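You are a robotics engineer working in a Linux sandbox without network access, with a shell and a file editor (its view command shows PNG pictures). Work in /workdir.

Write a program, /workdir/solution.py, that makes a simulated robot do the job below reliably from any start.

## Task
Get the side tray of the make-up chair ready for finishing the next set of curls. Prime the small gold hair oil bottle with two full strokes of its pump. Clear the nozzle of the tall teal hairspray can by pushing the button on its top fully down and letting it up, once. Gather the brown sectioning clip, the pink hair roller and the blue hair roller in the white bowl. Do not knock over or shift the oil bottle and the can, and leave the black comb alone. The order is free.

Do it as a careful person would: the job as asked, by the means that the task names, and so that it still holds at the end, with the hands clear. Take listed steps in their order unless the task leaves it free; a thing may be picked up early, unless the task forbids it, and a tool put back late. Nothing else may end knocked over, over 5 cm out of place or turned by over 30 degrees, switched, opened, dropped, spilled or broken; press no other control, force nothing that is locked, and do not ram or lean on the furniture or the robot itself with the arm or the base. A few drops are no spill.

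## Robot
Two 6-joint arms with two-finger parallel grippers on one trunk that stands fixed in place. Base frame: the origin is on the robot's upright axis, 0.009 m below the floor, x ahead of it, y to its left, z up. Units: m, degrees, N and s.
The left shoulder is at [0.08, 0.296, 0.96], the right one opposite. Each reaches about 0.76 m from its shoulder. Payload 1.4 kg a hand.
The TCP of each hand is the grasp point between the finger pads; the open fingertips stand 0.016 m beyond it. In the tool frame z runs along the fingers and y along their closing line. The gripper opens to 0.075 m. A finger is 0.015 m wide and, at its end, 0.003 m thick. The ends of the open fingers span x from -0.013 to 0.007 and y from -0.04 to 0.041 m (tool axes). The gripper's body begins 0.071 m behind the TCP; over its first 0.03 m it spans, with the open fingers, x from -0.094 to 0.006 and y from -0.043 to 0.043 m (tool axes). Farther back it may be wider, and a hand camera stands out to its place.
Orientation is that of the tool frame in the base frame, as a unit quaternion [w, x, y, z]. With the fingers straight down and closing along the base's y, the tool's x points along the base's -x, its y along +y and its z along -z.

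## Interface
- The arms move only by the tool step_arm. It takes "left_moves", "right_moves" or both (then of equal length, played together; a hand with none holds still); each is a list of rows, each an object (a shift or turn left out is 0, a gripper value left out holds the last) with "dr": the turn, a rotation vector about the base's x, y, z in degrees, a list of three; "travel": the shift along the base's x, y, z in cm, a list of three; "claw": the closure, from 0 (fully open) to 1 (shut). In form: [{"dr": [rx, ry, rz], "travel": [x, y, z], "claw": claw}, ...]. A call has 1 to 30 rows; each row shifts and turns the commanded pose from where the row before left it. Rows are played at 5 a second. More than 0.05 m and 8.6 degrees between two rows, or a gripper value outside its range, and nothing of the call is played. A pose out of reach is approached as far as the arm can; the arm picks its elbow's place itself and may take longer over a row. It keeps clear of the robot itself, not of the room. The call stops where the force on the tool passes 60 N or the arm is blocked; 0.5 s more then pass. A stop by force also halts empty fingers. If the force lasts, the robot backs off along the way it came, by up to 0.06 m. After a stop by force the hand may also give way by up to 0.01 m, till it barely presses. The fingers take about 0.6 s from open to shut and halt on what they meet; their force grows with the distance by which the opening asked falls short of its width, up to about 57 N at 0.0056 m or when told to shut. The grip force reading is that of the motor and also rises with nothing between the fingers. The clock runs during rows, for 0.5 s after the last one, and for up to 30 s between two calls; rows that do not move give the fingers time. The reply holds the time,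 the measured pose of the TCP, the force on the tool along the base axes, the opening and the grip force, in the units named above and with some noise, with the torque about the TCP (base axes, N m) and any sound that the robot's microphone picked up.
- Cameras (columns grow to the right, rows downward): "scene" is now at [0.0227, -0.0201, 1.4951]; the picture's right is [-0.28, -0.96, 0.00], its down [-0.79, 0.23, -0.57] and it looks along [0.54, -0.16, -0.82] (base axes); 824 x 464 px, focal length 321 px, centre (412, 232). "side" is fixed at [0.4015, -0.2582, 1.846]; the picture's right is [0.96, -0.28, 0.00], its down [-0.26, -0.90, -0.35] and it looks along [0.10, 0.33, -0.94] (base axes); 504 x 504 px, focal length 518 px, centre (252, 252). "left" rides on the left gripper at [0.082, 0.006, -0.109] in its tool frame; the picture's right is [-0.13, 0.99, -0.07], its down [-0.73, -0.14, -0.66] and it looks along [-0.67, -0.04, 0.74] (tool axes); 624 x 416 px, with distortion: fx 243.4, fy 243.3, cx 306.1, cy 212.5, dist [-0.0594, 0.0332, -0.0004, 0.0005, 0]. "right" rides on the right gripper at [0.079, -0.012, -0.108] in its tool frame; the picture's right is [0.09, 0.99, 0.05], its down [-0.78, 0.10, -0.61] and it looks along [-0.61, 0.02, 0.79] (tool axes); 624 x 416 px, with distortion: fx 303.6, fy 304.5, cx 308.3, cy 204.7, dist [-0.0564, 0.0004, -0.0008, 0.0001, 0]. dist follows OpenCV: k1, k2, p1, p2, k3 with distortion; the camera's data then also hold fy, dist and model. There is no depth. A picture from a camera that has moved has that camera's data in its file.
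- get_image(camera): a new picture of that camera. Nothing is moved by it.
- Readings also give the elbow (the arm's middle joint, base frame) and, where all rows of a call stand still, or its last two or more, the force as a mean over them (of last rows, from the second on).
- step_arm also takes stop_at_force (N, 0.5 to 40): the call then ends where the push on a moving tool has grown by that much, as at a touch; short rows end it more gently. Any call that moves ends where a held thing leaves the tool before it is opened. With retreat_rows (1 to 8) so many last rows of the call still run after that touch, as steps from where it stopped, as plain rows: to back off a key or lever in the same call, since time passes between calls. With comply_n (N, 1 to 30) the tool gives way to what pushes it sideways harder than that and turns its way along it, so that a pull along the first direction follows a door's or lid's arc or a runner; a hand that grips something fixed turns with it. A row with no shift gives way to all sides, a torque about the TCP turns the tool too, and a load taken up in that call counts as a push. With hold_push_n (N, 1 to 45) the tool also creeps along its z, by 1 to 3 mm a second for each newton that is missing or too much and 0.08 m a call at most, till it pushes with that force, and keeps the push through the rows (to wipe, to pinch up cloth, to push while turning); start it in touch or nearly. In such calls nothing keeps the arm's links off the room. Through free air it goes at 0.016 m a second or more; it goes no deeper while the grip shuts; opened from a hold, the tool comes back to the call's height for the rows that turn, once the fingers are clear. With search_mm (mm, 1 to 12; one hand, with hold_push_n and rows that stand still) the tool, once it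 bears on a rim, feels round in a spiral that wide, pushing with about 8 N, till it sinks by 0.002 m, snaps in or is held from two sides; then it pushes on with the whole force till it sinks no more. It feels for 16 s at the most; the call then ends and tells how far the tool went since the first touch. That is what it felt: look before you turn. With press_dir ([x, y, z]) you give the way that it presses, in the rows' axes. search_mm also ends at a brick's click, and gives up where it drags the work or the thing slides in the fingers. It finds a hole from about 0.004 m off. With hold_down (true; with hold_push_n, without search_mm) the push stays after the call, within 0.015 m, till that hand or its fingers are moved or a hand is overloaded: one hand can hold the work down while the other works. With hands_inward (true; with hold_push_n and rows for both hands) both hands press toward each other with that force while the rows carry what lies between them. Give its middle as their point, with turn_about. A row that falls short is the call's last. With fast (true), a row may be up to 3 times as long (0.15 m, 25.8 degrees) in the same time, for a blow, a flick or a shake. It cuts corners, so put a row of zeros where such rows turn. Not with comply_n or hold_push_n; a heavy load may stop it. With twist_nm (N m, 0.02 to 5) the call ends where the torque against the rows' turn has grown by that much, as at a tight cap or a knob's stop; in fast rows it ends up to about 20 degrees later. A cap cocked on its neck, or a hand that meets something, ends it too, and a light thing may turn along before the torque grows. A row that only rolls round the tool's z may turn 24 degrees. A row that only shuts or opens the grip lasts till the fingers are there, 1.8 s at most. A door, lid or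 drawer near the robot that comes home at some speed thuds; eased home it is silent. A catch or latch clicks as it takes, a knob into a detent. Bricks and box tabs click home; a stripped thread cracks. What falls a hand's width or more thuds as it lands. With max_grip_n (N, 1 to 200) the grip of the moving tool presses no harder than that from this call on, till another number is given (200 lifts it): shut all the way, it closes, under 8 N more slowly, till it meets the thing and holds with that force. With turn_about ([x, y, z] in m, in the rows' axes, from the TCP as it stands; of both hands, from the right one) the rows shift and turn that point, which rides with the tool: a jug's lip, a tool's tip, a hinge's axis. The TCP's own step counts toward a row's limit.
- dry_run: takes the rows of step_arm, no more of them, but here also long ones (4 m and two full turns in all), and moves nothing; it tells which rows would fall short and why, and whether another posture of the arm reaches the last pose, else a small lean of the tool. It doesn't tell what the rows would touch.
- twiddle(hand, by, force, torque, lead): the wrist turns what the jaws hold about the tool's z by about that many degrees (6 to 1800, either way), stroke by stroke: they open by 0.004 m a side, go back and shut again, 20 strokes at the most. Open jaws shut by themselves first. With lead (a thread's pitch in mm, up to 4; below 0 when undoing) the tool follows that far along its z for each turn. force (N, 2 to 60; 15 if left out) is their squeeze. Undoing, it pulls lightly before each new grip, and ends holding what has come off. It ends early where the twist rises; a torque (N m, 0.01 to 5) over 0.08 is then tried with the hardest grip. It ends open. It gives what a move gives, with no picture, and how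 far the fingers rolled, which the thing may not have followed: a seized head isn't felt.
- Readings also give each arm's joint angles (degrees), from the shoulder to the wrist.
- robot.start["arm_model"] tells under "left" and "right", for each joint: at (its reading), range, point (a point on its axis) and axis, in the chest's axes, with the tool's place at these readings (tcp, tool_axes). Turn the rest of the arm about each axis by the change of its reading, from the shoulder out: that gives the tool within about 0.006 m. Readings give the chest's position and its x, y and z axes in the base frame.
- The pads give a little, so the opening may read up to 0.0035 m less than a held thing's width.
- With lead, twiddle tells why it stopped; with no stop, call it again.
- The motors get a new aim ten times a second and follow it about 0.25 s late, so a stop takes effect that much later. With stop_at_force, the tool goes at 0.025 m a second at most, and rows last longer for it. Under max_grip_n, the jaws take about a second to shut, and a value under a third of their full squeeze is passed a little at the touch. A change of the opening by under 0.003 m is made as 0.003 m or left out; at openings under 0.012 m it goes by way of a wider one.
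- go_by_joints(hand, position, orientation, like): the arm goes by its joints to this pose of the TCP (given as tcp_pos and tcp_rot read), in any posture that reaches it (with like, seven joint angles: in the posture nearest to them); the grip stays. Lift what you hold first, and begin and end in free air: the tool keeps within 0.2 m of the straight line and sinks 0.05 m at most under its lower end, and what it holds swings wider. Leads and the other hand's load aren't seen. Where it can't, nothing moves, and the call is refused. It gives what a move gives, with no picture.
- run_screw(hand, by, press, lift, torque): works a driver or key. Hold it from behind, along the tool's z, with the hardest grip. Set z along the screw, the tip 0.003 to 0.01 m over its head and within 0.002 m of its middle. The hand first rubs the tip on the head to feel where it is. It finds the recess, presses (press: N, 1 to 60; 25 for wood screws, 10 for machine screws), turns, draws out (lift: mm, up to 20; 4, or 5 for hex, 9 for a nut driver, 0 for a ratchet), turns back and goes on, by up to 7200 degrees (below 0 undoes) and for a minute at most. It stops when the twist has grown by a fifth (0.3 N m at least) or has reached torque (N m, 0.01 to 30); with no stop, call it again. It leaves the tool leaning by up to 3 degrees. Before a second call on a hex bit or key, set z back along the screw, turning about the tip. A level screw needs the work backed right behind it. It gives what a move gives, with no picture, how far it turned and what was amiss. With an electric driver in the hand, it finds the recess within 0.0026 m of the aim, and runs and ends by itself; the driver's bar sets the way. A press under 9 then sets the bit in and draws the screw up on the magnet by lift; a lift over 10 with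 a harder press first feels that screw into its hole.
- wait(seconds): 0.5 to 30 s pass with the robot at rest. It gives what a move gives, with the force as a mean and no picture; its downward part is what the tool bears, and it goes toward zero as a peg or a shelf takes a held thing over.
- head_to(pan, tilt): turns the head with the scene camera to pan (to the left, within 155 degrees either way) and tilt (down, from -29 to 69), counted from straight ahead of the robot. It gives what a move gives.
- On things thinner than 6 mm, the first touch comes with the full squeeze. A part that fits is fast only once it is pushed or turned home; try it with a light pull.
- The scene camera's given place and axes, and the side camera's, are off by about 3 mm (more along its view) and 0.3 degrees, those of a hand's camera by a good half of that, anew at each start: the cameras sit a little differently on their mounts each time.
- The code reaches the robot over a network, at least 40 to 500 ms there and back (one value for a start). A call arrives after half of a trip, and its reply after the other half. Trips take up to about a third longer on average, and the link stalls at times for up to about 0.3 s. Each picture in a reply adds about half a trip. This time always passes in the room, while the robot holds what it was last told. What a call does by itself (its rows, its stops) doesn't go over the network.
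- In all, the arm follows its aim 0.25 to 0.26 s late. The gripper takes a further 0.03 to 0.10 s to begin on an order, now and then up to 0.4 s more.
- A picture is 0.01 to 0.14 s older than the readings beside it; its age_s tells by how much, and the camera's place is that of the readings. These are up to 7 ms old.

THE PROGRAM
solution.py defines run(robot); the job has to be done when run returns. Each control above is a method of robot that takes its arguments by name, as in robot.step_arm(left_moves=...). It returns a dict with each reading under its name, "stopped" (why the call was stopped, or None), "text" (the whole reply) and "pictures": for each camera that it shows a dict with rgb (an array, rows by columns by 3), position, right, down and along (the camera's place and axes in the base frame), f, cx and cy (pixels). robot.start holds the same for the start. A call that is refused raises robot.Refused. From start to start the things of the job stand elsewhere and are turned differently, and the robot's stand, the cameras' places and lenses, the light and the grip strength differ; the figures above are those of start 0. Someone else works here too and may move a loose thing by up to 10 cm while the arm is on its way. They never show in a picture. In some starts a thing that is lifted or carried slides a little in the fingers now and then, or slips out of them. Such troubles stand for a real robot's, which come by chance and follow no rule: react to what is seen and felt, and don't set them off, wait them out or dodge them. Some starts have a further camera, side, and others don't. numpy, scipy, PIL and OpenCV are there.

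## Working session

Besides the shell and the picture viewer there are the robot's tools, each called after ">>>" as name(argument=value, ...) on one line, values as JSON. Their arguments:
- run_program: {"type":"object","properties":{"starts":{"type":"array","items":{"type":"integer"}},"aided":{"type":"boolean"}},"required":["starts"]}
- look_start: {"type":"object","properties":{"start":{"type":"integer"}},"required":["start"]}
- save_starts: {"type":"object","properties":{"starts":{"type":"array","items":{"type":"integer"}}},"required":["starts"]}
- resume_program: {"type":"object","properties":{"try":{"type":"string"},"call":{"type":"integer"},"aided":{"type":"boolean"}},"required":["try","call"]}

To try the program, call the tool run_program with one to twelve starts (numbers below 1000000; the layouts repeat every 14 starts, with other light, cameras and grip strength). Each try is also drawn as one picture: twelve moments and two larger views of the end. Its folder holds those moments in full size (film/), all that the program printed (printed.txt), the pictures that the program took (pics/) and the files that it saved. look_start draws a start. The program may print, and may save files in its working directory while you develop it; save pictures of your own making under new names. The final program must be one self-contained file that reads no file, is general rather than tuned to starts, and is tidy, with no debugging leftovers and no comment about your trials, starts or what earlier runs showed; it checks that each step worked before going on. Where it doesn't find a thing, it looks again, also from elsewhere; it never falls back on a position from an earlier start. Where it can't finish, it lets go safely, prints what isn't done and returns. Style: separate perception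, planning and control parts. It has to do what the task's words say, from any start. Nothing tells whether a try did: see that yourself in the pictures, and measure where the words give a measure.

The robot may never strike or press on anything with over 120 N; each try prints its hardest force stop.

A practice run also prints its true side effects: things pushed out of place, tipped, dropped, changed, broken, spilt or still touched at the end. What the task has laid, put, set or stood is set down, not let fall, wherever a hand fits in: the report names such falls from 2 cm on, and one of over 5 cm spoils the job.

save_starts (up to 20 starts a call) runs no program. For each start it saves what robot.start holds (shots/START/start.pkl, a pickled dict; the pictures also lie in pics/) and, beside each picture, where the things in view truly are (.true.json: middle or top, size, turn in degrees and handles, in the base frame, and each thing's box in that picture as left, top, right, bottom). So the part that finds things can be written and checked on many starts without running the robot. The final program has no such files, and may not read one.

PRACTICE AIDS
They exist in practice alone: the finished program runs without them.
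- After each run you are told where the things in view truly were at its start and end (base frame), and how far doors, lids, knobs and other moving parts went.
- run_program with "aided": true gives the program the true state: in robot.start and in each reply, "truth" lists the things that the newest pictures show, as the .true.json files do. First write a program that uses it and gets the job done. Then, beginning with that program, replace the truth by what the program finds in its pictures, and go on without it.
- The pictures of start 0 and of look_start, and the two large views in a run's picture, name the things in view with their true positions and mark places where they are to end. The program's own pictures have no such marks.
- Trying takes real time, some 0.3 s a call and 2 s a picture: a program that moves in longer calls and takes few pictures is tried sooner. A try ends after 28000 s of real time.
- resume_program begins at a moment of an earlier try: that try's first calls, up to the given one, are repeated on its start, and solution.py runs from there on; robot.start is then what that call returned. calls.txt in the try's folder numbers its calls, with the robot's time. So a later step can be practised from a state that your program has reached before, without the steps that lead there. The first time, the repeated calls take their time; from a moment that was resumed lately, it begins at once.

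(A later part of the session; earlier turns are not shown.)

```bash
cd /workdir && cat src/25_scene.py src/30_planning.py
```

```text
class Scene:
    """Where the tray and the things on it were last seen, and how surely.

    A thing is missing if it has not been found yet or is no longer where it was.
    """

    def __init__(self, tray):
        self.tray = tray
        self.things, self.doubts = {}, {TRAY: spread(*[1e-5] * 5)}
        self.missing = set(STANDING + LOOSE)

    def others(self, *kinds):
        return [thing for kind, thing in self.things.items() if kind not in kinds]

    def in_bowl(self, kind):
        if kind not in LOOSE or kind not in self.things or BOWL not in self.things:
            return False
        offset = self.things[kind].position - self.things[BOWL].position
        return norm(offset[:2]) < 0.045 and offset[2] < BOWL_HEIGHTS[-1] + 0.005

    def note(self, thing):
        """Enters a thing that was newly found or put down. A bowl takes its contents along."""
        if thing.kind is BOWL:
            for kind in filter(self.in_bowl, LOOSE):
                shift = thing.position - self.things[BOWL].position
                self.things[kind] = self.things[kind].changed(np.append(shift, (0, 0)))
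        self.things[thing.kind] = thing
        height_doubt = 0.005 if self.in_bowl(thing.kind) else 1e-5
        self.doubts[thing.kind] = spread(0.004, 0.004, height_doubt, 0.12, 0.015)
        self.missing.discard(thing.kind)

    def search(self, view, kinds=STANDING + LOOSE):
        """Looks for the missing things in a picture; gives the kinds that were found."""
        view.balance(self.tray)
        wanted = [kind for kind in kinds if kind in self.missing]
        for kind in wanted:
            thing, score = search_tray(view, kind, self.tray, self.others(*self.missing))
            if score >= SEEN_SCORE:
                self.note(thing)
        return set(wanted) - self.missing

    def confirm(self, view, fitted, doubts):
        """Takes over the fitted things that the picture bears out; gives their kinds."""
        seen = set()
        for thing, doubt in zip(fitted, doubts):
            score, share = edge_score(view, thing, fitted, slack=2)
            if score >= SEEN_SCORE:
                self.things[thing.kind] = thing
                self.doubts[thing.kind] = doubt + spread(0.0015, 0.0015, 0, 0.04, 0)
                self.missing.discard(thing.kind)
                seen.add(thing.kind)
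            elif share > 0.5 and score < 0.8 * SEEN_SCORE and not self.in_bowl(thing.kind):
                self.missing.add(thing.kind)
        return seen


class HandEye:
    """Learns from a hand's pictures how far the hand is from where its joints read.

    The error is an offset of each of the six joints and a shift of the whole arm.
    """

    def __init__(self, side, pose, opening, picture):
        self.side = side
        self.joints = joints_at(side, pose)
        self.error = np.zeros(9)
        # The joints' offsets are of some degrees, yet the TCP is off by far less than that implies.
        arms = levers(side, self.joints, np.zeros(3))
        offsets = np.linalg.inv(np.eye(6) / (3 * DEG) ** 2 + arms @ arms.T / 0.009 ** 2)
        self.covariance = block_diag(offsets, spread(0.004, 0.004, 0.006))
        self.located = False
        view = View(picture)
        self.given_mount = pose.inverted().carrying(Pose(view.eye, view.axes))
        self.mount = self.fitted_mount(view, opening)

    def fitted_mount(self, view, opening):
        """The camera's place on the hand, shifted till the fingers show where they should."""
        lines = [along_lines(edge, 0.003) for edge in both_fingers(FINGER_EDGE, opening)]
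        fingers = Thing(Kind("fingers", Wire(*map(np.vstack, zip(*lines)))), np.zeros(3))
        fit = fit_outlines(lambda shift: (view.placed(*self.given_mount.shifted(shift)), [fingers]),
                           spread(0.0015, 0.0015, 0.0015), (3, 2, 1.4, 1))
        return self.given_mount.shifted(fit.values)

    def true_pose(self, joints, change=0.0):
        error = self.error + change
        return pose_at(self.side, joints + error[..., :6]).shifted(error[..., 6:])

    def joints_for(self, pose):
        """The joint readings at which the hand truly has this pose."""
        return joints_at(self.side, pose.shifted(-self.error[6:])) - self.error[:6]

    def balls(self, joints, opening, load=NO_LOAD):
        centres, radii = arm_balls(self.side, joints + self.error[:6], opening, load)
        return centres + self.error[6:], radii

    def camera(self, change=0.0):
        return self.true_pose(self.joints, change).carrying(self.mount)

    def take(self, picture, opening, load, flex):
        """The view of a new picture, with the hand and its load covered."""
        view = View(picture)
        pose = Pose(view.eye, view.axes).carrying(self.given_mount.inverted())
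        joints = joints_at(self.side, pose) - flex
        play = np.array([0.3, 0.2, 0.2, 0.3, 0.3, 0.3]) * DEG
        self.covariance[:6, :6] += spread(*(play + 0.035 * np.abs(joints - self.joints)))
        self.joints = joints
        view = view.placed(*self.mount)
        for hull in (*both_fingers(FINGER_HULL, opening), PALM_HULL):
            view.cover_hull(hull)
        view.cover_balls(load[:, :3], load[:, 3] + 0.003)
        return view.placed(*self.camera())

    def likely_changes(self, view, things):
        """A coarse random search for changes of the error that lay the outlines on edges."""
        points, ahead = [], []
        for thing in things:
            own, tangents, visible = thing.kind.shape.outline(thing.to_own(view.eye))
            visible = visible & ~screened(view, thing.to_base(own), thing, things)
            points.append(thing.to_base(own[visible]))
            ahead.append(thing.to_base((own + 1e-4 * tangents)[visible]))
        points, ahead = np.vstack(points), np.vstack(ahead)
        centred = view.placed(np.zeros(3), np.eye(3))
        random = np.random.default_rng(0)
        best = np.zeros((1, 9))
        for count, size, slack in ((400, 1.2, 4), (400, 0.4, 2)) if self.located else (
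                (5000, 1.1, 7), (2000, 0.3, 4), (1500, 0.12, 2)):
            changes = best[np.arange(count) % len(best)]
            changes = changes + size * random.multivariate_normal(np.zeros(9), self.covariance, count)
            cameras = self.camera(changes)
            pixels, normals = centred.project_lines(cameras.to_own(points), cameras.to_own(ahead))
            scores = dot(view.edge_at(pixels, normals, slack) - 0.3, view.shows(pixels))
            scores -= 0.5 * dot(changes @ np.linalg.inv(self.covariance), changes)
            best = changes[np.argsort(-scores)[:count // 50]]
        return best[:1]

    def learn(self, view, scene):
        """Fits the hand and the known things to a view at once; gives the kinds seen."""
        things = [*scene.things.values(), scene.tray]

        def arrange(values):
            return (view.placed(*self.camera(values[:9])),
                    [thing.changed(c) for thing, c in zip(things, values[9:].reshape(-1, 5))])

        doubt = block_diag(self.covariance, *(scene.doubts[thing.kind] for thing in things))
        firsts = [None] + [np.pad(change, (0, len(doubt) - 9))
                           for change in self.likely_changes(view, things)]
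        fit = max((fit_outlines(arrange, doubt, (3.5, 2.5, 1.7, 1.2, 1), first) for first in firsts),
                  key=lambda result: result.support)
        fitted_view, fitted = arrange(fit.values)
        scores = [edge_score(fitted_view, thing, fitted, slack=2)[0] for thing in fitted]
        if sum(score >= SEEN_SCORE for score in scores) < (1 if self.located else 3):
            return set()
        self.error, self.covariance = self.error + fit.values[:9], fit.covariance[:9, :9]
        self.located = True
        doubts = [fit.covariance[i:i + 5, i:i + 5] for i in range(9, len(doubt), 5)]
        return scene.confirm(fitted_view, fitted[:-1], doubts)


# ======================================================================================
# Planning: many poses are tried, and the roomiest and easiest one is taken
# ======================================================================================

LOOKOUT = 0.08          # height over a grasp or a placing from which the hand looks first
CARRY_HEIGHT = 0.09     # of a carried thing's underside, over the tray
HOPELESS = 50.0         # a cost from which on a pose is not used
SHORTLIST = 500         # so many of the easiest poses are checked for room
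DOWNWARD = tool_rotation(0.0, 0.0)
PRESS_TILT = 69 * DEG

# The target and the lookout are tool poses; contact is the point of the tool that touches.
Plan = namedtuple("Plan", "cost side target lookout opening contact", defaults=[None])
# A thing in the hand, with its pose in the tool frame.
Held = namedtuple("Held", "kind pose")


class Trouble(Exception):
    """A step did not go as planned."""


def load_balls(held):
    if held is None:
        return NO_LOAD
    return np.vstack([beads(held.pose.to_base(np.array([a, b, b])), radius, radius)
                      for a, b, radius in held.kind.rods])


def bowl_distance(points, bowl):
    offset = points - bowl.position
    section = np.stack([norm(offset[..., :2]), offset[..., 2]], -1)
    wall = np.column_stack([BOWL_RADII, BOWL_HEIGHTS]) * bowl.scale
    return np.min([segment_distance(section, a, b) for a, b in zip(wall[:-1], wall[1:])], 0)


def things_distance(points, things):
    """Distance to the nearest of the things; far ones are not measured exactly."""
    distance = np.full(points.shape[:-1], 0.1)
    for thing in things:
        near = np.abs(points[..., :2] - thing.position[:2]).max(-1) < 0.16
        gaps = [segment_distance(points[near], a, b) - radius for a, b, radius in thing.rods()]
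        if thing.kind is BOWL:
            gaps.append(bowl_distance(points[near], thing))
        distance[near] = np.min([distance[near], *gaps], 0)
    return distance


def beyond_limits(joints):
    return np.maximum(np.maximum(JOINT_LOW - joints, joints - JOINT_HIGH), 0).sum(-1)


class Planner:
    """Plans for one arm as it stands, with the other one at rest."""

    def __init__(self, scene, eye, joints, other_arm):
        self.scene, self.eye, self.joints, self.side = scene, eye, joints, eye.side
        self.rods = scene.tray.rods() + other_arm

    def clearance(self, joints, opening, load=NO_LOAD, ignored=()):
        """The least gap between the arm and what is around it, but for the ignored kinds."""
        centres, radii = self.eye.balls(joints, opening, load)
        local = (centres - self.scene.tray.position) @ turn(UP, self.scene.tray.yaw)
        outside = box_distance(local[..., :2], TRAY_HALF - TRAY_CORNER) - TRAY_CORNER
        gaps = [segment_distance(centres, a, b) - radius for a, b, radius in self.rods]
        gaps += [np.hypot(outside, np.maximum(local[..., 2] - TRAY_WALL, 0)) - 0.005,
                 np.maximum(outside, local[..., 2]) + 0.015,    # fingertips may go to the floor
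                 box_distance(local - BACKREST[0], BACKREST[1]),
                 box_distance(centres - ROBOT_PLATE[0], ROBOT_PLATE[1]),
                 things_distance(centres, self.scene.others(*ignored))]
        return (np.min(gaps, 0) - radii).min(-1)

    def costs(self, dislike, stages, opening, ignored=()):
        """Adds to the dislike of each candidate what its stages cost.

        A stage is a pose for each candidate and the gap wanted there. The arm goes to the first.
        """
        joints = [self.eye.joints_for(pose) for pose, _ in stages]
        costs = dislike + 0.15 * norm(joints[0] - self.joints) + 0.3 * joints[0][:, 4] ** 2
        costs[sum(map(beyond_limits, joints)) > 0] = np.inf
        costs[np.argsort(costs)[SHORTLIST:]] = np.inf
        for posture, (_, wanted) in zip(joints, stages):
            usable = costs < HOPELESS
            gap = self.clearance(posture[usable], opening, ignored=ignored)
            costs[usable] += 4 * np.maximum(1 - gap / wanted, 0) ** 2
        return costs

    def best(self, costs, target, lookout, opening):
        i = costs.argmin()
        return Plan(costs[i], self.side, target.pick(i), lookout.pick(i), opening)

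    def rest(self, opening):
        """A pose drawn back toward the shoulder, out of the way and out of the head's view."""
        outward = np.sign(ARM_BASES[self.side][1])
        swing, reach = combinations(np.arange(-50, 41, 10) * DEG * outward, [0.17, 0.2, 0.24])
        poses = Pose(ARM_BASES[self.side] + reach[:, None] * heading(swing) + 0.06 * UP,
                     tool_rotation(swing, 15 * DEG))
        change = self.eye.joints_for(poses) - self.joints
        stages = [(self.eye.true_pose(self.joints + share * change), 0.02 + 0.03 * share)
                  for share in np.linspace(1, 0.1, 10)]
        costs = self.costs(2 * reach - 0.5 * outward * swing, stages, opening)
        return self.best(costs, poses, poses, opening)

    def overview(self, spot):
        """A pose from which the hand's camera looks down on the tray around a spot."""
        half_turn, twist, lean, sway = combinations(
            [0, np.pi], np.arange(-60, 61, 20) * DEG, *[np.arange(-45, 46, 15) * DEG] * 2)
        yaw = self.scene.tray.yaw + np.pi / 2 + half_turn + twist
        rotation = turn(UP, yaw) @ turn(EX, sway) @ turn(EY, -lean) @ DOWNWARD
        poses = Pose(spot - rotation @ (-0.04, 0, 0.19), rotation)
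        dislike = twist ** 2 + (lean + 0.2) ** 2 + sway ** 2
        return self.best(self.costs(dislike, [(poses, 0.055)], FULL_OPENING), poses, poses,
                         FULL_OPENING)

    def press(self, plunger):
        """A pose with the back of a shut finger nearly flat on a plunger.

        The farther the hand points aside, the shorter the wrist's lever and the harder it can push.
        """
        top = plunger.top_of(self.scene.things[plunger.kind])
        direction = bearing(top - ARM_BASES[self.side]) + np.arange(-60, 61, 2.5) * DEG
        plans = []
        for finger in (-1, 1):
            contact = FINGER_BACK * (1, finger, 1)
            rotation = tool_rotation(direction, PRESS_TILT, finger * np.pi / 2)
            target = Pose(top - rotation @ contact, rotation)
            lookout = target.shifted(0.035 * UP - 0.04 * heading(direction))
            trail = trail_per_newton(self.side, self.eye.joints_for(target), contact)[1]
            weakness = np.maximum(plunger.most_force - LASTING_TRAIL / trail, 0)
            stages = [(lookout, 0.025), (target.shifted(0.01 * UP), 0.02),
                      (target.shifted(-plunger.stroke * UP), 0.02)]
            costs = self.costs(0.25 * weakness, stages, 0.0, ignored=[plunger.kind])
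            plans.append(self.best(costs, target, lookout, 0.0)._replace(contact=contact))
        return min(plans, key=lambda plan: plan.cost)

    def grasp(self, kind):
        """A grasp across a lying thing, from which it can also be laid in the bowl.

        Where the reach calls for it, the grasp is askew, and the closing fingers turn the thing.
        """
        thing = self.scene.things[kind]
        opening = kind.width + 0.02
        half_turn, skew, lean, sway, along = combinations(
            [0, np.pi], np.arange(-30, 31, 15) * DEG, np.arange(-30, 53, 7.5) * DEG,
            np.arange(-21, 22, 7) * DEG, [-0.01, 0, 0.01])
        upright = turn(UP, thing.yaw + half_turn + skew) @ turn(EX, sway)
        rotation = upright @ turn(EY, -lean) @ DOWNWARD
        target = Pose(thing.to_base(xyz(along, 0, 0)), rotation)
        lowest = target.to_base(np.vstack(both_fingers(FINGER_END, opening)))[..., 2].min(-1)
        rise = thing.position[2] - 0.7 * kind.lift - lowest
        target = target.shifted(upright[..., 2] * (rise / np.cos(sway))[:, None])
        lookout = target.shifted(LOOKOUT * upright[..., 2])
        dislike = lean ** 2 + 0.12 / kind.width * sway ** 2 + 20 * np.abs(along) + 3 * np.abs(skew)
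        costs = self.costs(dislike, [(lookout, 0.025), (target, 0.015)], opening, ignored=[kind])
        totals = np.full(len(costs), np.inf)
        for i in distinct_best(-costs, lean[:, None], 0.1, 7):
            totals[i] = costs[i] + min(self.placing(hold(thing, target.pick(i))).cost, HOPELESS)
        return self.best(totals, target, lookout, opening)

    def resting_poses(self, kind):
        """Ways for a thing to lie in the bowl, on its floor or its contents, with their dislike."""
        bowl = self.scene.things[BOWL]
        contents = [thing for thing in self.scene.others(kind) if self.scene.in_bowl(thing.kind)]
        yaw, aside, pitch = combinations(np.arange(0, 360, 15) * DEG,
                                         np.arange(-0.024, 0.025, 0.008), [-0.25, 0, 0.25])
        poses = Pose(bowl.position + aside[:, None] * heading(yaw + np.pi / 2),
                     turn(UP, yaw) @ turn(EY, pitch))
        balls = load_balls(Held(kind, Pose(np.zeros(3), np.eye(3))))
        heights = np.full(len(yaw), CARRY_HEIGHT)
        for _ in range(14):
            centres = poses.shifted(heights[:, None] * UP).to_base(balls[:, :3])
            heights -= (things_distance(centres, [bowl, *contents]) - balls[:, 3]).min(-1)
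        room_left = 0 if contents or kind is CLIP else np.minimum(np.abs(aside), 0.016)
        return poses.shifted(heights[:, None] * UP), 80 * heights - 70 * room_left + np.abs(pitch)

    def placing(self, held):
        """A pose at which the held thing rests in the bowl."""
        poses, dislike = self.resting_poses(held.kind)
        level = np.arcsin(held.pose.rotation[1, 2] * np.sign(held.pose.rotation[1, 1]))
        spins = [0.0] if held.kind is CLIP else np.array([-0.25, 0, 0.25])
        index, spin = combinations(np.flatnonzero(dislike < dislike.min() + 1.6), spins)
        lying = Pose(poses.position[index], poses.rotation[index] @ turn(EX, spin - level))
        target = lying.carrying(held.pose.inverted())
        height = self.scene.tray.position[2] + CARRY_HEIGHT + held.kind.lift
        lookout = target.shifted((height - lying.position[:, 2:]) * UP)
        opening = held.kind.width + 0.009
        costs = self.costs(dislike[index] + spin ** 2, [(lookout, 0.02), (target, 0.008)], opening,
                           ignored=[held.kind, *filter(self.scene.in_bowl, LOOSE)])
        return self.best(costs, target, lookout, opening)

    def path(self, pose, opening, load):
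        """Joint postures that lead to a pose, bent round what stands in the straight way."""
        shares = np.linspace(0, 1, 21)
        line = self.joints + np.outer(shares, self.eye.joints_for(pose) - self.joints)
        gaps = self.clearance(line, opening, load)
        wanted = np.minimum(0.03, np.minimum(gaps[0] + 0.03 * shares, gaps[-1] + 0.03 * shares[::-1]))
        if (gaps > wanted - 0.005).all():
            return line
        waves = np.sin(np.pi * np.outer(shares, [1, 2, 3])) / (1, 2, 4)
        random, bends = np.random.default_rng(0), np.zeros((2, 3, 6))
        for size in (0.25, 0.2, 0.15, 0.1, 0.06, 0.03):
            bends = np.vstack([bends, bends[1] + size * random.normal(size=(50, 3, 6))])
            paths = line + waves @ bends
            lack = np.maximum(wanted - self.clearance(paths, opening, load), 0)
            costs = (norm(np.diff(paths, axis=1)).sum(-1) + 30 * lack.sum(-1) + 100 * lack.max(-1)
                     + 10 * beyond_limits(paths).sum(-1))
            order = np.argsort(costs)
            bends = np.stack([bends[order[0]], bends[order[:6]].mean(0)])
        if (lack[order[0]] > np.maximum(0.6 * wanted, 0.005)).any():
            raise Trouble("there is no free way for the arm")
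        return paths[order[0]]


def hold(thing, tool_pose):
    """A thing as it sits between the fingers once they have shut on it."""
    across = tool_pose.rotation[:, 1]
    skew = (bearing(across) - thing.yaw) % np.pi - np.pi / 2
    pose = tool_pose.inverted().carrying(Pose(thing.position, turn(UP, thing.yaw + skew)))
    return Held(thing.kind, pose.shifted(-pose.position[1] * EY))


def following(pose, before, now):
    """A pose moved along with a thing whose place is now known better."""
    twist = turn(UP, now.yaw - before.yaw)
    return Pose(now.position + twist @ (pose.position - before.position), twist @ pose.rotation)
```

```bash
cd /workdir && cat src/40_control.py
```

```text
# ======================================================================================
# Control
# ======================================================================================

GRIP_FORCE = 14.0
ROWS_PER_CALL = 30


def tool_steps(side, path):
    """The tool's shifts and turns from each posture of a path to the next."""
    poses = pose_at(side, path)
    return (np.diff(poses.position, axis=0),
            rotation_vector(poses.rotation[1:] @ inverse(poses.rotation[:-1])))


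def row_shares(side, path, longest_shift, longest_turn):
    """How many rows each step of a path takes."""
    shifts, turns = tool_steps(side, path)
    return np.maximum(norm(shifts) / longest_shift, norm(turns) / longest_turn)


class Arm:
    """Moves one arm. Poses are true ones, as its camera has located the hand."""

    def __init__(self, robot, side):
        self.robot, self.side = robot, side
        self.reply = robot.start
        self.aim = self.joints
        self.trim = np.zeros(6)     # what has to be added to an aim to overcome the friction
        self.held = None
        self.eye = HandEye(side, pose_at(side, self.joints), self.opening,
                           robot.start["pictures"].get(side) or self.picture())

    @property
    def joints(self):
        """The joint readings, with what their rounding lost made up from the TCP's reading."""
        joints = (np.delete(self.reply[f"{self.side}_joint angles"], 2) - (0, 0, 0, 0, 90, 0)) * DEG
        if self.side == "left":
            joints *= (-1, 1, 1, 1, -1, -1)
        lost = self.reply[f"{self.side}_tcp_pos"] - pose_at(self.side, joints).position
        return joints + lost @ np.linalg.pinv(levers(self.side, joints, np.zeros(3)))

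    @property
    def flex(self):
        return FLEX * (self.aim - self.joints)

    @property
    def pose(self):
        return self.eye.true_pose(self.joints - self.flex)

    @property
    def opening(self):
        return self.reply[f"{self.side}_grip_width"]

    def picture(self):
        return self.robot.get_image(camera=self.side)["pictures"][self.side]

    def view(self):
        return self.eye.take(self.picture(), self.opening, load_balls(self.held), self.flex)

    def send(self, rows):
        self.reply = self.robot.step_arm(**{f"{self.side}_moves": rows}, max_grip_n=GRIP_FORCE)

    def play(self, aims, opening=None, still=2):
        """Goes through the joint aims, one for each row, and stays for some rows."""
        aims = np.vstack([self.aim, *aims, *[aims[-1]] * still])
        rows = [{"travel": (100 * shift).round(5).tolist(), "dr": (twist / DEG).round(5).tolist()}
                for shift, twist in zip(*tool_steps(self.side, aims))]
        if opening is not None:
            rows[0]["claw"] = float(np.clip(1 - opening / FULL_OPENING, 0, 1))
        for first in range(0, len(rows), ROWS_PER_CALL):
            self.send(rows[first:first + ROWS_PER_CALL])
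            self.aim = aims[min(first + ROWS_PER_CALL, len(rows))]
            stopped = self.reply["stopped"]
            if stopped:
                self.send([{"travel": [0, 0, 0]}] * 3)
                self.aim, self.trim = self.joints, np.zeros(6)
                raise Trouble(stopped)

    def follow(self, path, pace, opening=None):
        """Eases along a path of joint aims; pace is the longest shift in a row."""
        marks = np.append(0, np.cumsum(row_shares(self.side, path, pace, 7.5 * DEG) + 1e-9))
        time = np.linspace(0, 1, int(1.5 * marks[-1]) + 3)[1:]
        places = marks[-1] * time ** 2 * (3 - 2 * time)
        self.play(np.column_stack([np.interp(places, marks, joint) for joint in path.T]), opening)

    def travel(self, path, opening=None):
        self.trim = np.zeros(6)
        self.follow(np.vstack([self.aim, path[1:]]), 0.025 if self.held else 0.04, opening)

    def slide(self, pose, pace=0.012):
        """Goes to a nearby pose in a straight line."""
        begin = self.eye.true_pose(self.aim - self.trim)
        shares = np.linspace(0.1, 1, 10)[:, None]
        twist = rotation_vector(pose.rotation @ begin.rotation.T)
        path = self.eye.joints_for(Pose(
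            begin.position + shares * (pose.position - begin.position),
            Rotation.from_rotvec(shares * twist).as_matrix() @ begin.rotation))
        path = np.clip(path + self.trim, JOINT_LOW - JOINT_RESERVE, JOINT_HIGH + JOINT_RESERVE)
        self.follow(np.vstack([self.aim, path]), pace)

    def settle(self, pose, tolerance=0.0015, corrections=4):
        """Slides to a pose and makes up for what the soft joints fall short by."""
        self.slide(pose)
        for _ in range(corrections):
            if norm(pose.position - self.pose.position) < tolerance:
                return
            lack = self.eye.joints_for(pose) - self.joints + self.flex
            self.trim = np.clip(self.trim + lack, -2 * DEG, 2 * DEG)
            self.slide(pose)

    def pose_with(self, point, place):
        """The pose that brings a point of the tool to a place by shoulder and wrist alone."""
        joints, used = self.joints - self.flex, [1, 3, 4]
        for _ in range(2):
            lack = place - self.eye.true_pose(joints).to_base(point[None])[0]
            arms = levers(self.side, joints + self.eye.error[:6], point)[used]
            joints[used] += np.linalg.solve(arms @ arms.T + 0.01 ** 2 * np.eye(3), arms @ lack)
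        return self.eye.true_pose(joints)

    def relax(self):
        """Aims the joints where they are, so that their friction holds back no push."""
        self.trim = np.zeros(6)
        self.play([self.joints])

    def lift(self, height):
        pose, self.trim = self.pose, np.zeros(6)
        self.slide(pose.shifted(height * UP), pace=0.015)

    def set_opening(self, opening):
        self.play([self.aim], opening, still=3)


class Push:
    """Pushes straight down with a chosen force on what lies just under the fingertips.

    The joints are springs, so each is aimed beyond its place in step with its lever. The push
    then has no sideways part that would tip a bottle. The shoulder alone, which moves the hand
    plumb, follows what gives way; it is aimed farther by what its friction takes.
    """

    SHOULDER = np.eye(6)[1]
    PACE = 0.016

    def __init__(self, arm, contact):
        self.arm, self.force = arm, 0.0
        joints = arm.joints + arm.eye.error[:6]
        self.per_newton, trail = trail_per_newton(arm.side, joints, contact)
        self.per_metre = self.SHOULDER / -levers(arm.side, joints, contact)[1, 2]
        self.most_lasting = LASTING_TRAIL / trail
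        self.friction_down = self.friction_up = np.zeros(6)
        self.way_back = []

    def nod(self, drop):
        """Lowers the hand by the shoulder, or raises it; gives what the friction took."""
        arm, way = self.arm, np.sign(drop)
        goal = arm.joints + drop * self.per_metre
        aim = arm.aim + (goal + way * 0.3 * DEG - arm.aim) * self.SHOULDER
        for _ in range(8):
            arm.play([aim])
            lack = (goal - arm.joints) * self.SHOULDER
            if way * lack[1] < 0.0012 * self.per_metre[1]:
                break
            aim = aim + lack
        return way * np.clip(way * (arm.aim - arm.joints), 0, 1.6 * DEG) * self.SHOULDER

    def touch_down(self, gap):
        level = self.arm.pose.position[2] - gap
        self.friction_up = self.nod(-0.003)
        self.friction_down = self.nod(self.arm.pose.position[2] - level - 0.001)
        self.way_back = [self.arm.joints]

    def aim_for(self, force, sinking):
        place = self.arm.joints + FLEX * (force - self.force) * self.per_newton
        return place + force * self.per_newton + sinking * self.per_metre + self.friction_down

    def rise_to(self, force, sinking):
        """Pushes harder, expecting the fingers to sink by about so much."""
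        self.arm.follow(np.linspace(self.arm.aim, self.aim_for(force, sinking), 4), self.PACE)
        self.force = force
        self.way_back.insert(0, self.arm.joints + force * self.per_newton)

    def peak(self, force, sinking):
        """Pushes harder for a moment, by as much as two rows can, and eases off again."""
        begin, end = self.arm.aim, self.way_back[0] + self.friction_up
        rise = self.aim_for(force, sinking) - begin
        for share in np.arange(1, 0, -0.02):
            top = begin + share * rise
            aims = np.array([begin, (begin + top) / 2, top, (top + end) / 2, end])
            if row_shares(self.arm.side, aims, 0.049, 8.5 * DEG).max() < 1:
                break
        self.arm.play(aims[1:])
        return self.force + share * (force - self.force)

    def let_up(self, gap):
        """Goes back through the states of the push, and lifts off."""
        arm = self.arm
        if norm(arm.aim - arm.joints) > 2 * DEG:
            arm.follow(np.vstack([arm.aim, self.way_back + self.friction_up]), self.PACE)
        below = (arm.joints - self.way_back[-1])[1] / self.per_metre[1]
        self.nod(-max(below + gap, 0.002))
        arm.trim = arm.aim - arm.joints
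```

```bash
cd /workdir && cat src/50_task.py; cat exp/dev.py; cat build.sh ed.py dv.sh pv.sh
```

```text
# ======================================================================================
# Task
# ======================================================================================

ATTEMPTS = 6
HOVER = 0.006           # gap over a plunger at which the fingers are lined up with it
HEAD_LOOKS = ((-15, 50), (10, 55), (-40, 55), (-15, 65), (-15, 35))     # pan and tilt, degrees


class Job:
    def __init__(self, robot):
        self.robot = robot
        self.arms = {side: Arm(robot, side) for side in ARM_BASES}
        self.scene = None
        self.resting = set()
        self.strokes = {PUMP: [], BUTTON: []}       # for each stroke made, whether it was full
        self.origin = None                          # the tool's pose at the last grasp

    # ---------------------------------------------------------------- looking

    def head_view(self, picture=None):
        view = View(picture or self.robot.get_image(camera="scene")["pictures"]["scene"])
        for arm in self.arms.values():
            view.cover_balls(*arm.eye.balls(arm.joints, arm.opening))
        return view

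    def find_scene(self):
        view = self.head_view(self.robot.start["pictures"].get("scene"))
        tray = find_tray(view)
        for pan, tilt in HEAD_LOOKS:
            if tray is None:
                self.robot.head_to(pan=pan, tilt=tilt)
                view = self.head_view()
                tray = find_tray(view)
        if tray is None:
            raise Trouble("the tray was not found")
        self.scene = Scene(tray)
        self.scene.search(view, BULKY)

    def look(self, arm):
        """Updates the hand's and the things' places from a new picture; gives the kinds seen."""
        view = arm.view()
        seen = arm.eye.learn(view, self.scene)
        if arm.eye.located and self.scene.missing and view.axes[2, 2] < -0.5:
            seen |= self.scene.search(view.placed(*arm.eye.camera()))
        if self.scene.missing.intersection(STANDING):
            self.scene.search(self.head_view(), BULKY)
        return seen

    def look_at(self, arm, kind):
        if kind not in self.look(arm):
            self.scene.missing.add(kind)
            raise Trouble(f"the {kind.name} is not where it was")
        return self.scene.things[kind]

    def look_over(self, along, sides=tuple(ARM_BASES)):
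        """Looks down on the tray at a place along its length."""
        spot = self.scene.tray.to_base(along * EX[None])[0]
        plan = self.choose(lambda planner: planner.overview(spot), sides)
        return self.look(self.go_to(plan))

    def find(self, kind):
        for along in (-0.1, 0.0, -0.16, 0.1):
            if kind in self.scene.missing:
                self.attempt(self.look_over, along)
        if kind in self.scene.missing:
            self.rest_arms()
            self.scene.search(self.head_view(), BULKY)
        if kind in self.scene.missing:
            raise Trouble(f"the {kind.name} was not found")

    def locate_hand(self, side):
        for along in (-0.06, 0.0, -0.12, 0.06):
            if not self.arms[side].eye.located:
                self.attempt(self.look_over, along, [side])
        if not self.arms[side].eye.located:
            raise Trouble(f"the {side} hand's camera does not make out the tray")

    # ---------------------------------------------------------------- getting there

    def planner(self, side, at_once=False):
        """Unless the move follows at once, the other arm will have been drawn back."""
        arm = self.arms[side]
        other = next(other for other in self.arms.values() if other is not arm)
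        rods = arm_rods(other.side, other.joints) if other.side in self.resting or at_once else []
        return Planner(self.scene, arm.eye, arm.joints, rods)

    def choose(self, make_plan, sides):
        plan = min((make_plan(self.planner(side)) for side in sides),
                   key=lambda plan: plan.cost + 0.4 * (plan.side in self.resting))
        if plan.cost >= HOPELESS:
            raise Trouble("no hand can get there")
        return plan

    def travel(self, plan):
        arm = self.arms[plan.side]
        path = self.planner(plan.side, at_once=True).path(
            plan.lookout, max(plan.opening, arm.opening), load_balls(arm.held))
        arm.travel(path, None if arm.held else plan.opening)

    def rest_arms(self, but=None):
        for side, arm in self.arms.items():
            if side != but and side not in self.resting:
                self.travel(self.planner(side, at_once=True).rest(arm.opening))
                self.resting.add(side)

    def go_to(self, plan):
        self.rest_arms(but=plan.side)
        self.resting.discard(plan.side)
        self.travel(plan)
        return self.arms[plan.side]

    def approach(self, kind, make_plan, sides=tuple(ARM_BASES)):
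        """Goes to a plan's lookout and plans anew, till the look from there bears the plan out."""
        arm = None
        for _ in range(ATTEMPTS):
            self.find(kind)
            plan = self.choose(make_plan, sides)
            if arm is self.arms[plan.side] and (
                    norm(plan.lookout.position - arm.pose.position) < 0.025
                    and norm(rotation_vector(plan.lookout.rotation @ arm.pose.rotation.T)) < 0.2):
                return arm, plan
            if not self.arms[plan.side].eye.located:
                self.locate_hand(plan.side)
                continue
            arm = self.go_to(plan)
            if kind not in self.look(arm):
                self.scene.missing.add(kind)
        raise Trouble(f"the hand did not get a steady view of the {kind.name}")

    def line_up(self, arm, kind, wanted_pose, tolerance):
        """Looks and corrects till the hand is at the pose that the thing's place calls for."""
        def miss():
            offset = arm.pose.position - wanted_pose(thing).position
            return max(norm(offset[:2]), 0.2 * offset[2], -0.7 * offset[2])

        first = thing = self.scene.things[kind]
        for _ in range(5):
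            if miss() >= tolerance:
                arm.settle(wanted_pose(thing), 0.7 * tolerance)
            thing = self.look_at(arm, kind)
            if norm(thing.position - first.position) > 0.015 or abs(thing.yaw - first.yaw) > 0.3:
                raise Trouble(f"the {kind.name} has moved")
            if miss() < tolerance:
                break
        if miss() > 2 * tolerance:
            raise Trouble(f"the hand could not be lined up with the {kind.name}")
        return thing

    # ---------------------------------------------------------------- pressing

    def work(self, plunger):
        """Makes the strokes that a plunger still lacks."""
        arm, plan = self.approach(plunger.kind, lambda planner: planner.press(plunger))
        if arm.opening > 0.002:
            arm.set_opening(0.0)
        rotation = plan.target.rotation

        def over(thing, height):
            return Pose(plunger.top_of(thing) + height * UP - rotation @ plan.contact, rotation)

        self.line_up(arm, plunger.kind, lambda seen: over(seen, 0.018), 0.004)
        while len(self.strokes[plunger]) < plunger.strokes:
            self.line_up(arm, plunger.kind, lambda seen: over(seen, HOVER), 0.002)
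            self.stroke(arm, plunger, plan.contact)
        arm.lift(0.015)
        arm.slide(plan.lookout)

    def stroke(self, arm, plunger, contact):
        """Pushes harder step by step, watching the plunger, till it is down; then lets it up."""
        def travel(thing):
            offset = arm.pose.to_base(contact[None])[0] - plunger.top_of(thing)
            if norm(offset[:2]) > 0.0065:
                raise Trouble(f"the fingers are off the middle of the {plunger.name}")
            return -offset[2]

        arm.relax()
        push = Push(arm, contact)
        limit = min(plunger.most_force, push.most_lasting)
        forces = np.linspace(0, limit, int(limit / plunger.force_step + 1.7))[1:]
        push.touch_down(-travel(self.scene.things[plunger.kind]))
        travels, full = [0.0], False
        try:
            travels.append(travel(self.look_at(arm, plunger.kind)))
            for force in forces:
                push.rise_to(force, 0.35 * (plunger.stroke - travels[-1]))
                travels.append(travel(self.look_at(arm, plunger.kind)))
                full = travels[-2] > 0.55 * plunger.stroke and travels[-1] - travels[-2] < 0.0007
                if full:
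                    break
            else:
                rest = max(plunger.stroke - travels[-1], 0)
                push.peak(limit + 6 + 3500 * rest, rest)
                full = travels[-1] > 0.5 * plunger.stroke
                travels.append(plunger.stroke)
        finally:
            if max(travels) > 0.6 * plunger.stroke:
                self.strokes[plunger].append(full)
            push.let_up(HOVER)

    # ---------------------------------------------------------------- gathering

    def check_grip(self, arm):
        kind = arm.held.kind
        if not 0.5 * kind.width < arm.opening < kind.width + 0.008:
            raise Trouble(f"the {kind.name} is not between the fingers")

    def pick(self, kind):
        arm, plan = self.approach(kind, lambda planner: planner.grasp(kind))
        planned = self.scene.things[kind]
        way_up = unit(plan.lookout.position - plan.target.position)
        hover = plan.target.shifted((1.7 * kind.lift + 0.01) * way_up)
        thing = self.line_up(arm, kind, lambda seen: following(hover, planned, seen), 0.004)
        arm.settle(following(plan.target, planned, thing), corrections=2)
        self.origin = arm.pose
        arm.held = hold(self.scene.things.pop(kind), arm.pose)
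        arm.set_opening(0.0)
        self.check_grip(arm)
        arm.slide(arm.pose.shifted(LOOKOUT * way_up))
        self.check_grip(arm)
        return arm

    def let_go(self, arm):
        kind, pose = arm.held.kind, arm.pose.carrying(arm.held.pose)
        arm.set_opening(kind.width + 0.009)
        arm.held = None
        self.scene.note(Thing(kind, pose.position, bearing(pose.rotation[:, 0])))
        arm.lift(LOOKOUT)

    def gather(self, kind):
        self.find(BOWL)
        self.find(kind)
        if self.scene.in_bowl(kind):
            return
        arm = self.pick(kind)
        _, plan = self.approach(BOWL, lambda planner: planner.placing(arm.held), [arm.side])
        self.check_grip(arm)
        arm.settle(plan.lookout.shifted(-0.015 * UP), 0.003, corrections=2)
        arm.settle(plan.target, 0.003, corrections=1)
        self.let_go(arm)
        self.look(arm)

    # ---------------------------------------------------------------- the whole job

    def recover(self):
        """After trouble: puts a held thing back where it lay and raises the hands."""
        for side, arm in self.arms.items():
            if arm.held and arm.opening < 0.5 * arm.held.kind.width:
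                self.scene.missing.add(arm.held.kind)
                arm.held = None
            if arm.held:
                kind = arm.held.kind
                if norm(arm.pose.position - self.origin.position) > 0.02:
                    self.travel(Plan(0, side, self.origin, self.origin.shifted(CARRY_HEIGHT * UP), 0))
                    arm.settle(self.origin, 0.003, corrections=2)
                self.let_go(arm)
                self.scene.missing.add(kind)
            elif side not in self.resting:
                arm.lift(max(0.03, self.scene.tray.position[2] + CARRY_HEIGHT - arm.pose.position[2]))

    def attempt(self, step, *arguments):
        """Runs a step; tells whether it went well."""
        try:
            step(*arguments)
        except (Trouble, self.robot.Refused) as trouble:
            print(f"{step.__name__}: {trouble}")
            return False
        return True

    def persist(self, step, *arguments):
        for _ in range(ATTEMPTS):
            if self.attempt(step, *arguments):
                return
            self.attempt(self.recover)

    def undone(self):
        lacks = [f"the {plunger.name} got {sum(made)} of {plunger.strokes} sure full strokes"
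                 for plunger, made in self.strokes.items() if sum(made) < plunger.strokes]
        return lacks + [f"the {kind.name} is not in the bowl" for kind in LOOSE
                        if not self.scene or kind in self.scene.missing
                        or not self.scene.in_bowl(kind)]

    def do(self):
        if not self.attempt(self.find_scene):
            return
        for plunger in (PUMP, BUTTON):
            self.persist(self.work, plunger)
        for kind in LOOSE:
            self.persist(self.gather, kind)
        self.persist(self.rest_arms)


def run(robot):
    job = Job(robot)
    job.do()
    lacks = job.undone()
    print("Not done: " + "; ".join(lacks) if lacks else "The tray is ready.")


# ---- development wrapper
import pickle, time
np.set_printoptions(suppress=True,linewidth=250)
LOG=[];_run=run;_print=print;TXT=[]
def print(*a): TXT.append(' '.join(map(str,a)))
class Rec:
    def __init__(s,r): s.r=r; s.start=r.start; s.Refused=r.Refused; LOG.append(('start',{},r.start)); s.last=dict(r.start); s.T={t['name']:t for t in r.start.get('truth',[])}
    def __getattr__(s,n):
        f=getattr(s.r,n)
        def g(**k):
            o=f(**k); LOG.append((n,k,o)); s.last.update(o); s.T.update({t['name']:t for t in o.get('truth',[])})
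            return o
        return g
SHORT={CAN:'can',BOTTLE:'bot',BOWL:'bowl',BLUE_ROLLER:'blue',PINK_ROLLER:'pink',CLIP:'clip',TRAY:'tray'}
TN={CAN:'teal hairspray button',BOTTLE:'hair oil bottle',BOWL:'tint bowl',BLUE_ROLLER:'medium hair roller',PINK_ROLLER:'small hair roller',CLIP:'sectioning clip'}
def overlay(view,things,name):
    im=view.rgb[:,:,::-1].astype(np.uint8).copy()
    cv2.drawContours(im,cv2.findContours(view.covered,cv2.RETR_LIST,1)[0],-1,(0,0,255))
    for t in things:
        _,px,_,_,sh=traced(view,t,things)
        for p in px[sh]: cv2.circle(im,tuple(np.rint(p*8).astype(int).tolist()),6,(0,255,0),-1,cv2.LINE_AA,3)
    cv2.putText(im,name,(5,18),0,.6,(0,255,255),2);cv2.imwrite(f'o_{name}.jpg',im)
def wrap(cls,name,after):
    f=getattr(cls,name)
    def g(*a,**k):
        t=time.process_time();o=f(*a,**k);after(o,time.process_time()-t,*a,**k);return o
    g.__name__=name;setattr(cls,name,g)
def _learn(o,dt,eye,view,scene):
    v=view.placed(*eye.camera());ts=[*scene.things.values(),scene.tray]
    print(f'  #{len(LOG)-1} look {eye.side[0]} t={REC.last["clock"]:.0f} err',(eye.error[:6]/DEG).round(1),(eye.error[6:]*1000).round(),' '.join('%s %.2f/%.1f'%(SHORT[t.kind],*edge_score(v,t,ts,2)) for t in ts if edge_score(v,t,ts,2)[1]>.1),'miss',[SHORT[k] for k in scene.missing],f'{dt:.1f}s')
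    overlay(v,ts,f'{len(LOG)-1:03d}')
wrap(HandEye,'learn',_learn)
_st=search_tray
def search_tray(view,kind,*a):
    t=time.process_time();o=_st(view,kind,*a);tr=REC.T.get(TN[kind])
    print(f'  search {SHORT[kind]} {o[1]:.2f} at',o[0].position.round(3),f'{o[0].yaw/DEG:.0f}','true',tr and (tr['centre'],tr.get('yaw')),f'{time.process_time()-t:.1f}s');return o
def _choose(p,dt,job,*a):
    pl=job.planner(p.side);R=p.target.rotation
    print(f'plan {p.side} cost {p.cost:.2f} at',p.target.position.round(3),f'tilt {np.arccos(-R[2,2].clip(-1,1))/DEG:.0f} q',(pl.eye.joints_for(p.target)/DEG).round(),f'{dt:.1f}s')
wrap(Job,'choose',_choose)
wrap(Arm,'settle',lambda o,dt,arm,pose,*a,**k:print(f'   #{len(LOG)-1} settle',((arm.pose.position-pose.position)*1000).round(1),'trim',(arm.trim/DEG).round(1),'F',arm.reply.get(arm.side+'_mean force')))
wrap(Arm,'set_opening',lambda o,dt,arm,w:print(f'   #{len(LOG)-1} opening {w:.3f} ->',arm.opening,arm.reply[arm.side+'_finger_force'],arm.held and REC.T.get(TN[arm.held.kind],{}).get('centre')))
def _push(o,dt,p,f,*a):
    print(f'   #{len(LOG)-1} push {o or f:.1f}/{p.most_lasting:.1f} F',p.arm.reply.get(p.arm.side+'_mean force'),'lag',((p.arm.aim-p.arm.joints)/DEG).round(1),[(REC.T[n]['now'],REC.T[n]['handles'][0]) for n in ['oil pump' if p.arm.pose.position[2]<.97 else 'teal hairspray button'] if n in REC.T])
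wrap(Push,'touch_down',_push);wrap(Push,'let_up',_push);wrap(Push,'rise_to',_push);wrap(Push,'peak',_push)
wrap(Push,'nod',lambda o,dt,p,d:print(f'   #{len(LOG)-1} nod {d*1000:.1f} {o[1]/DEG:.2f}'))
ONLY_PRESS=True
if ONLY_PRESS: Job.gather=lambda s,k:None
def _at(th,dt,job,arm,kind):
    if kind in (CAN,BOTTLE):
        off=arm.pose.to_base((FINGER_BACK*(1,-np.sign(arm.pose.rotation[2,1]),1))[None])[0]-th.to_base((PUMP if kind is BOTTLE else BUTTON).top*UP[None])[0]
        print('     tip',(off@turn(UP,bearing(arm.pose.rotation[:,2]))*1000).round(1),f'scale {th.scale:.3f}')
wrap(Job,'look_at',_at)
def run(robot):
    global REC
    REC=Rec(robot)
    try: _run(REC)
    finally:
        pickle.dump(LOG,open('log.pkl','wb'));open('dev.txt','w').write('\n'.join(TXT)+'\n')
        _print('\n'.join(t[:160] for t in TXT if not t.startswith((' ','plan'))))
#!/bin/bash
cd /workdir; cat src/*.py > sol.py; cat sol.py exp/dev.py > soldev.py
if [ "$1" = final ]; then cp sol.py solution.py; else cp soldev.py solution.py; fi
def sub(f,a,b):
    p='/workdir/'+f;s=open(p).read();assert s.count(a)==1,(f,s.count(a),a[:60]);open(p,'w').write(s.replace(a,b))
def between(f,a,b,new):
    p='/workdir/'+f;s=open(p).read();assert s.count(a)==1,(f,s.count(a),a);i=s.index(a);j=s.index(b,i+1) if b else len(s);open(p,'w').write(s[:i]+new+s[j:])
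H,S,A,V,SC,P,C,T=['src/'+x for x in '00_head.py 10_shapes.py 12_arm_model.py 20_vision.py 25_scene.py 30_planning.py 40_control.py 50_task.py'.split()]
#!/bin/bash
# dv.sh run from to
sed -n "${2:-1},${3:-9999}p" /workdir/runs/$1/dev.txt | sed -E 's/ +/ /g; s/ [0-9.]+s$//; s/ miss \[\]//; s/ trim \[[^]]*\]//; s/\[ /[/g' | cut -c1-200
#!/bin/bash
for r in "$@"; do echo "== $r"; grep -E "push|tip|^[a-oq-z]" /workdir/runs/$r/dev.txt | sed -E 's/ +/ /g; s/\[ /[/g; s/ scale.*//' | awk '/push/{printf "\n%s",$0;next}{printf " |%s",$0}' | cut -c1-220; echo; done
```

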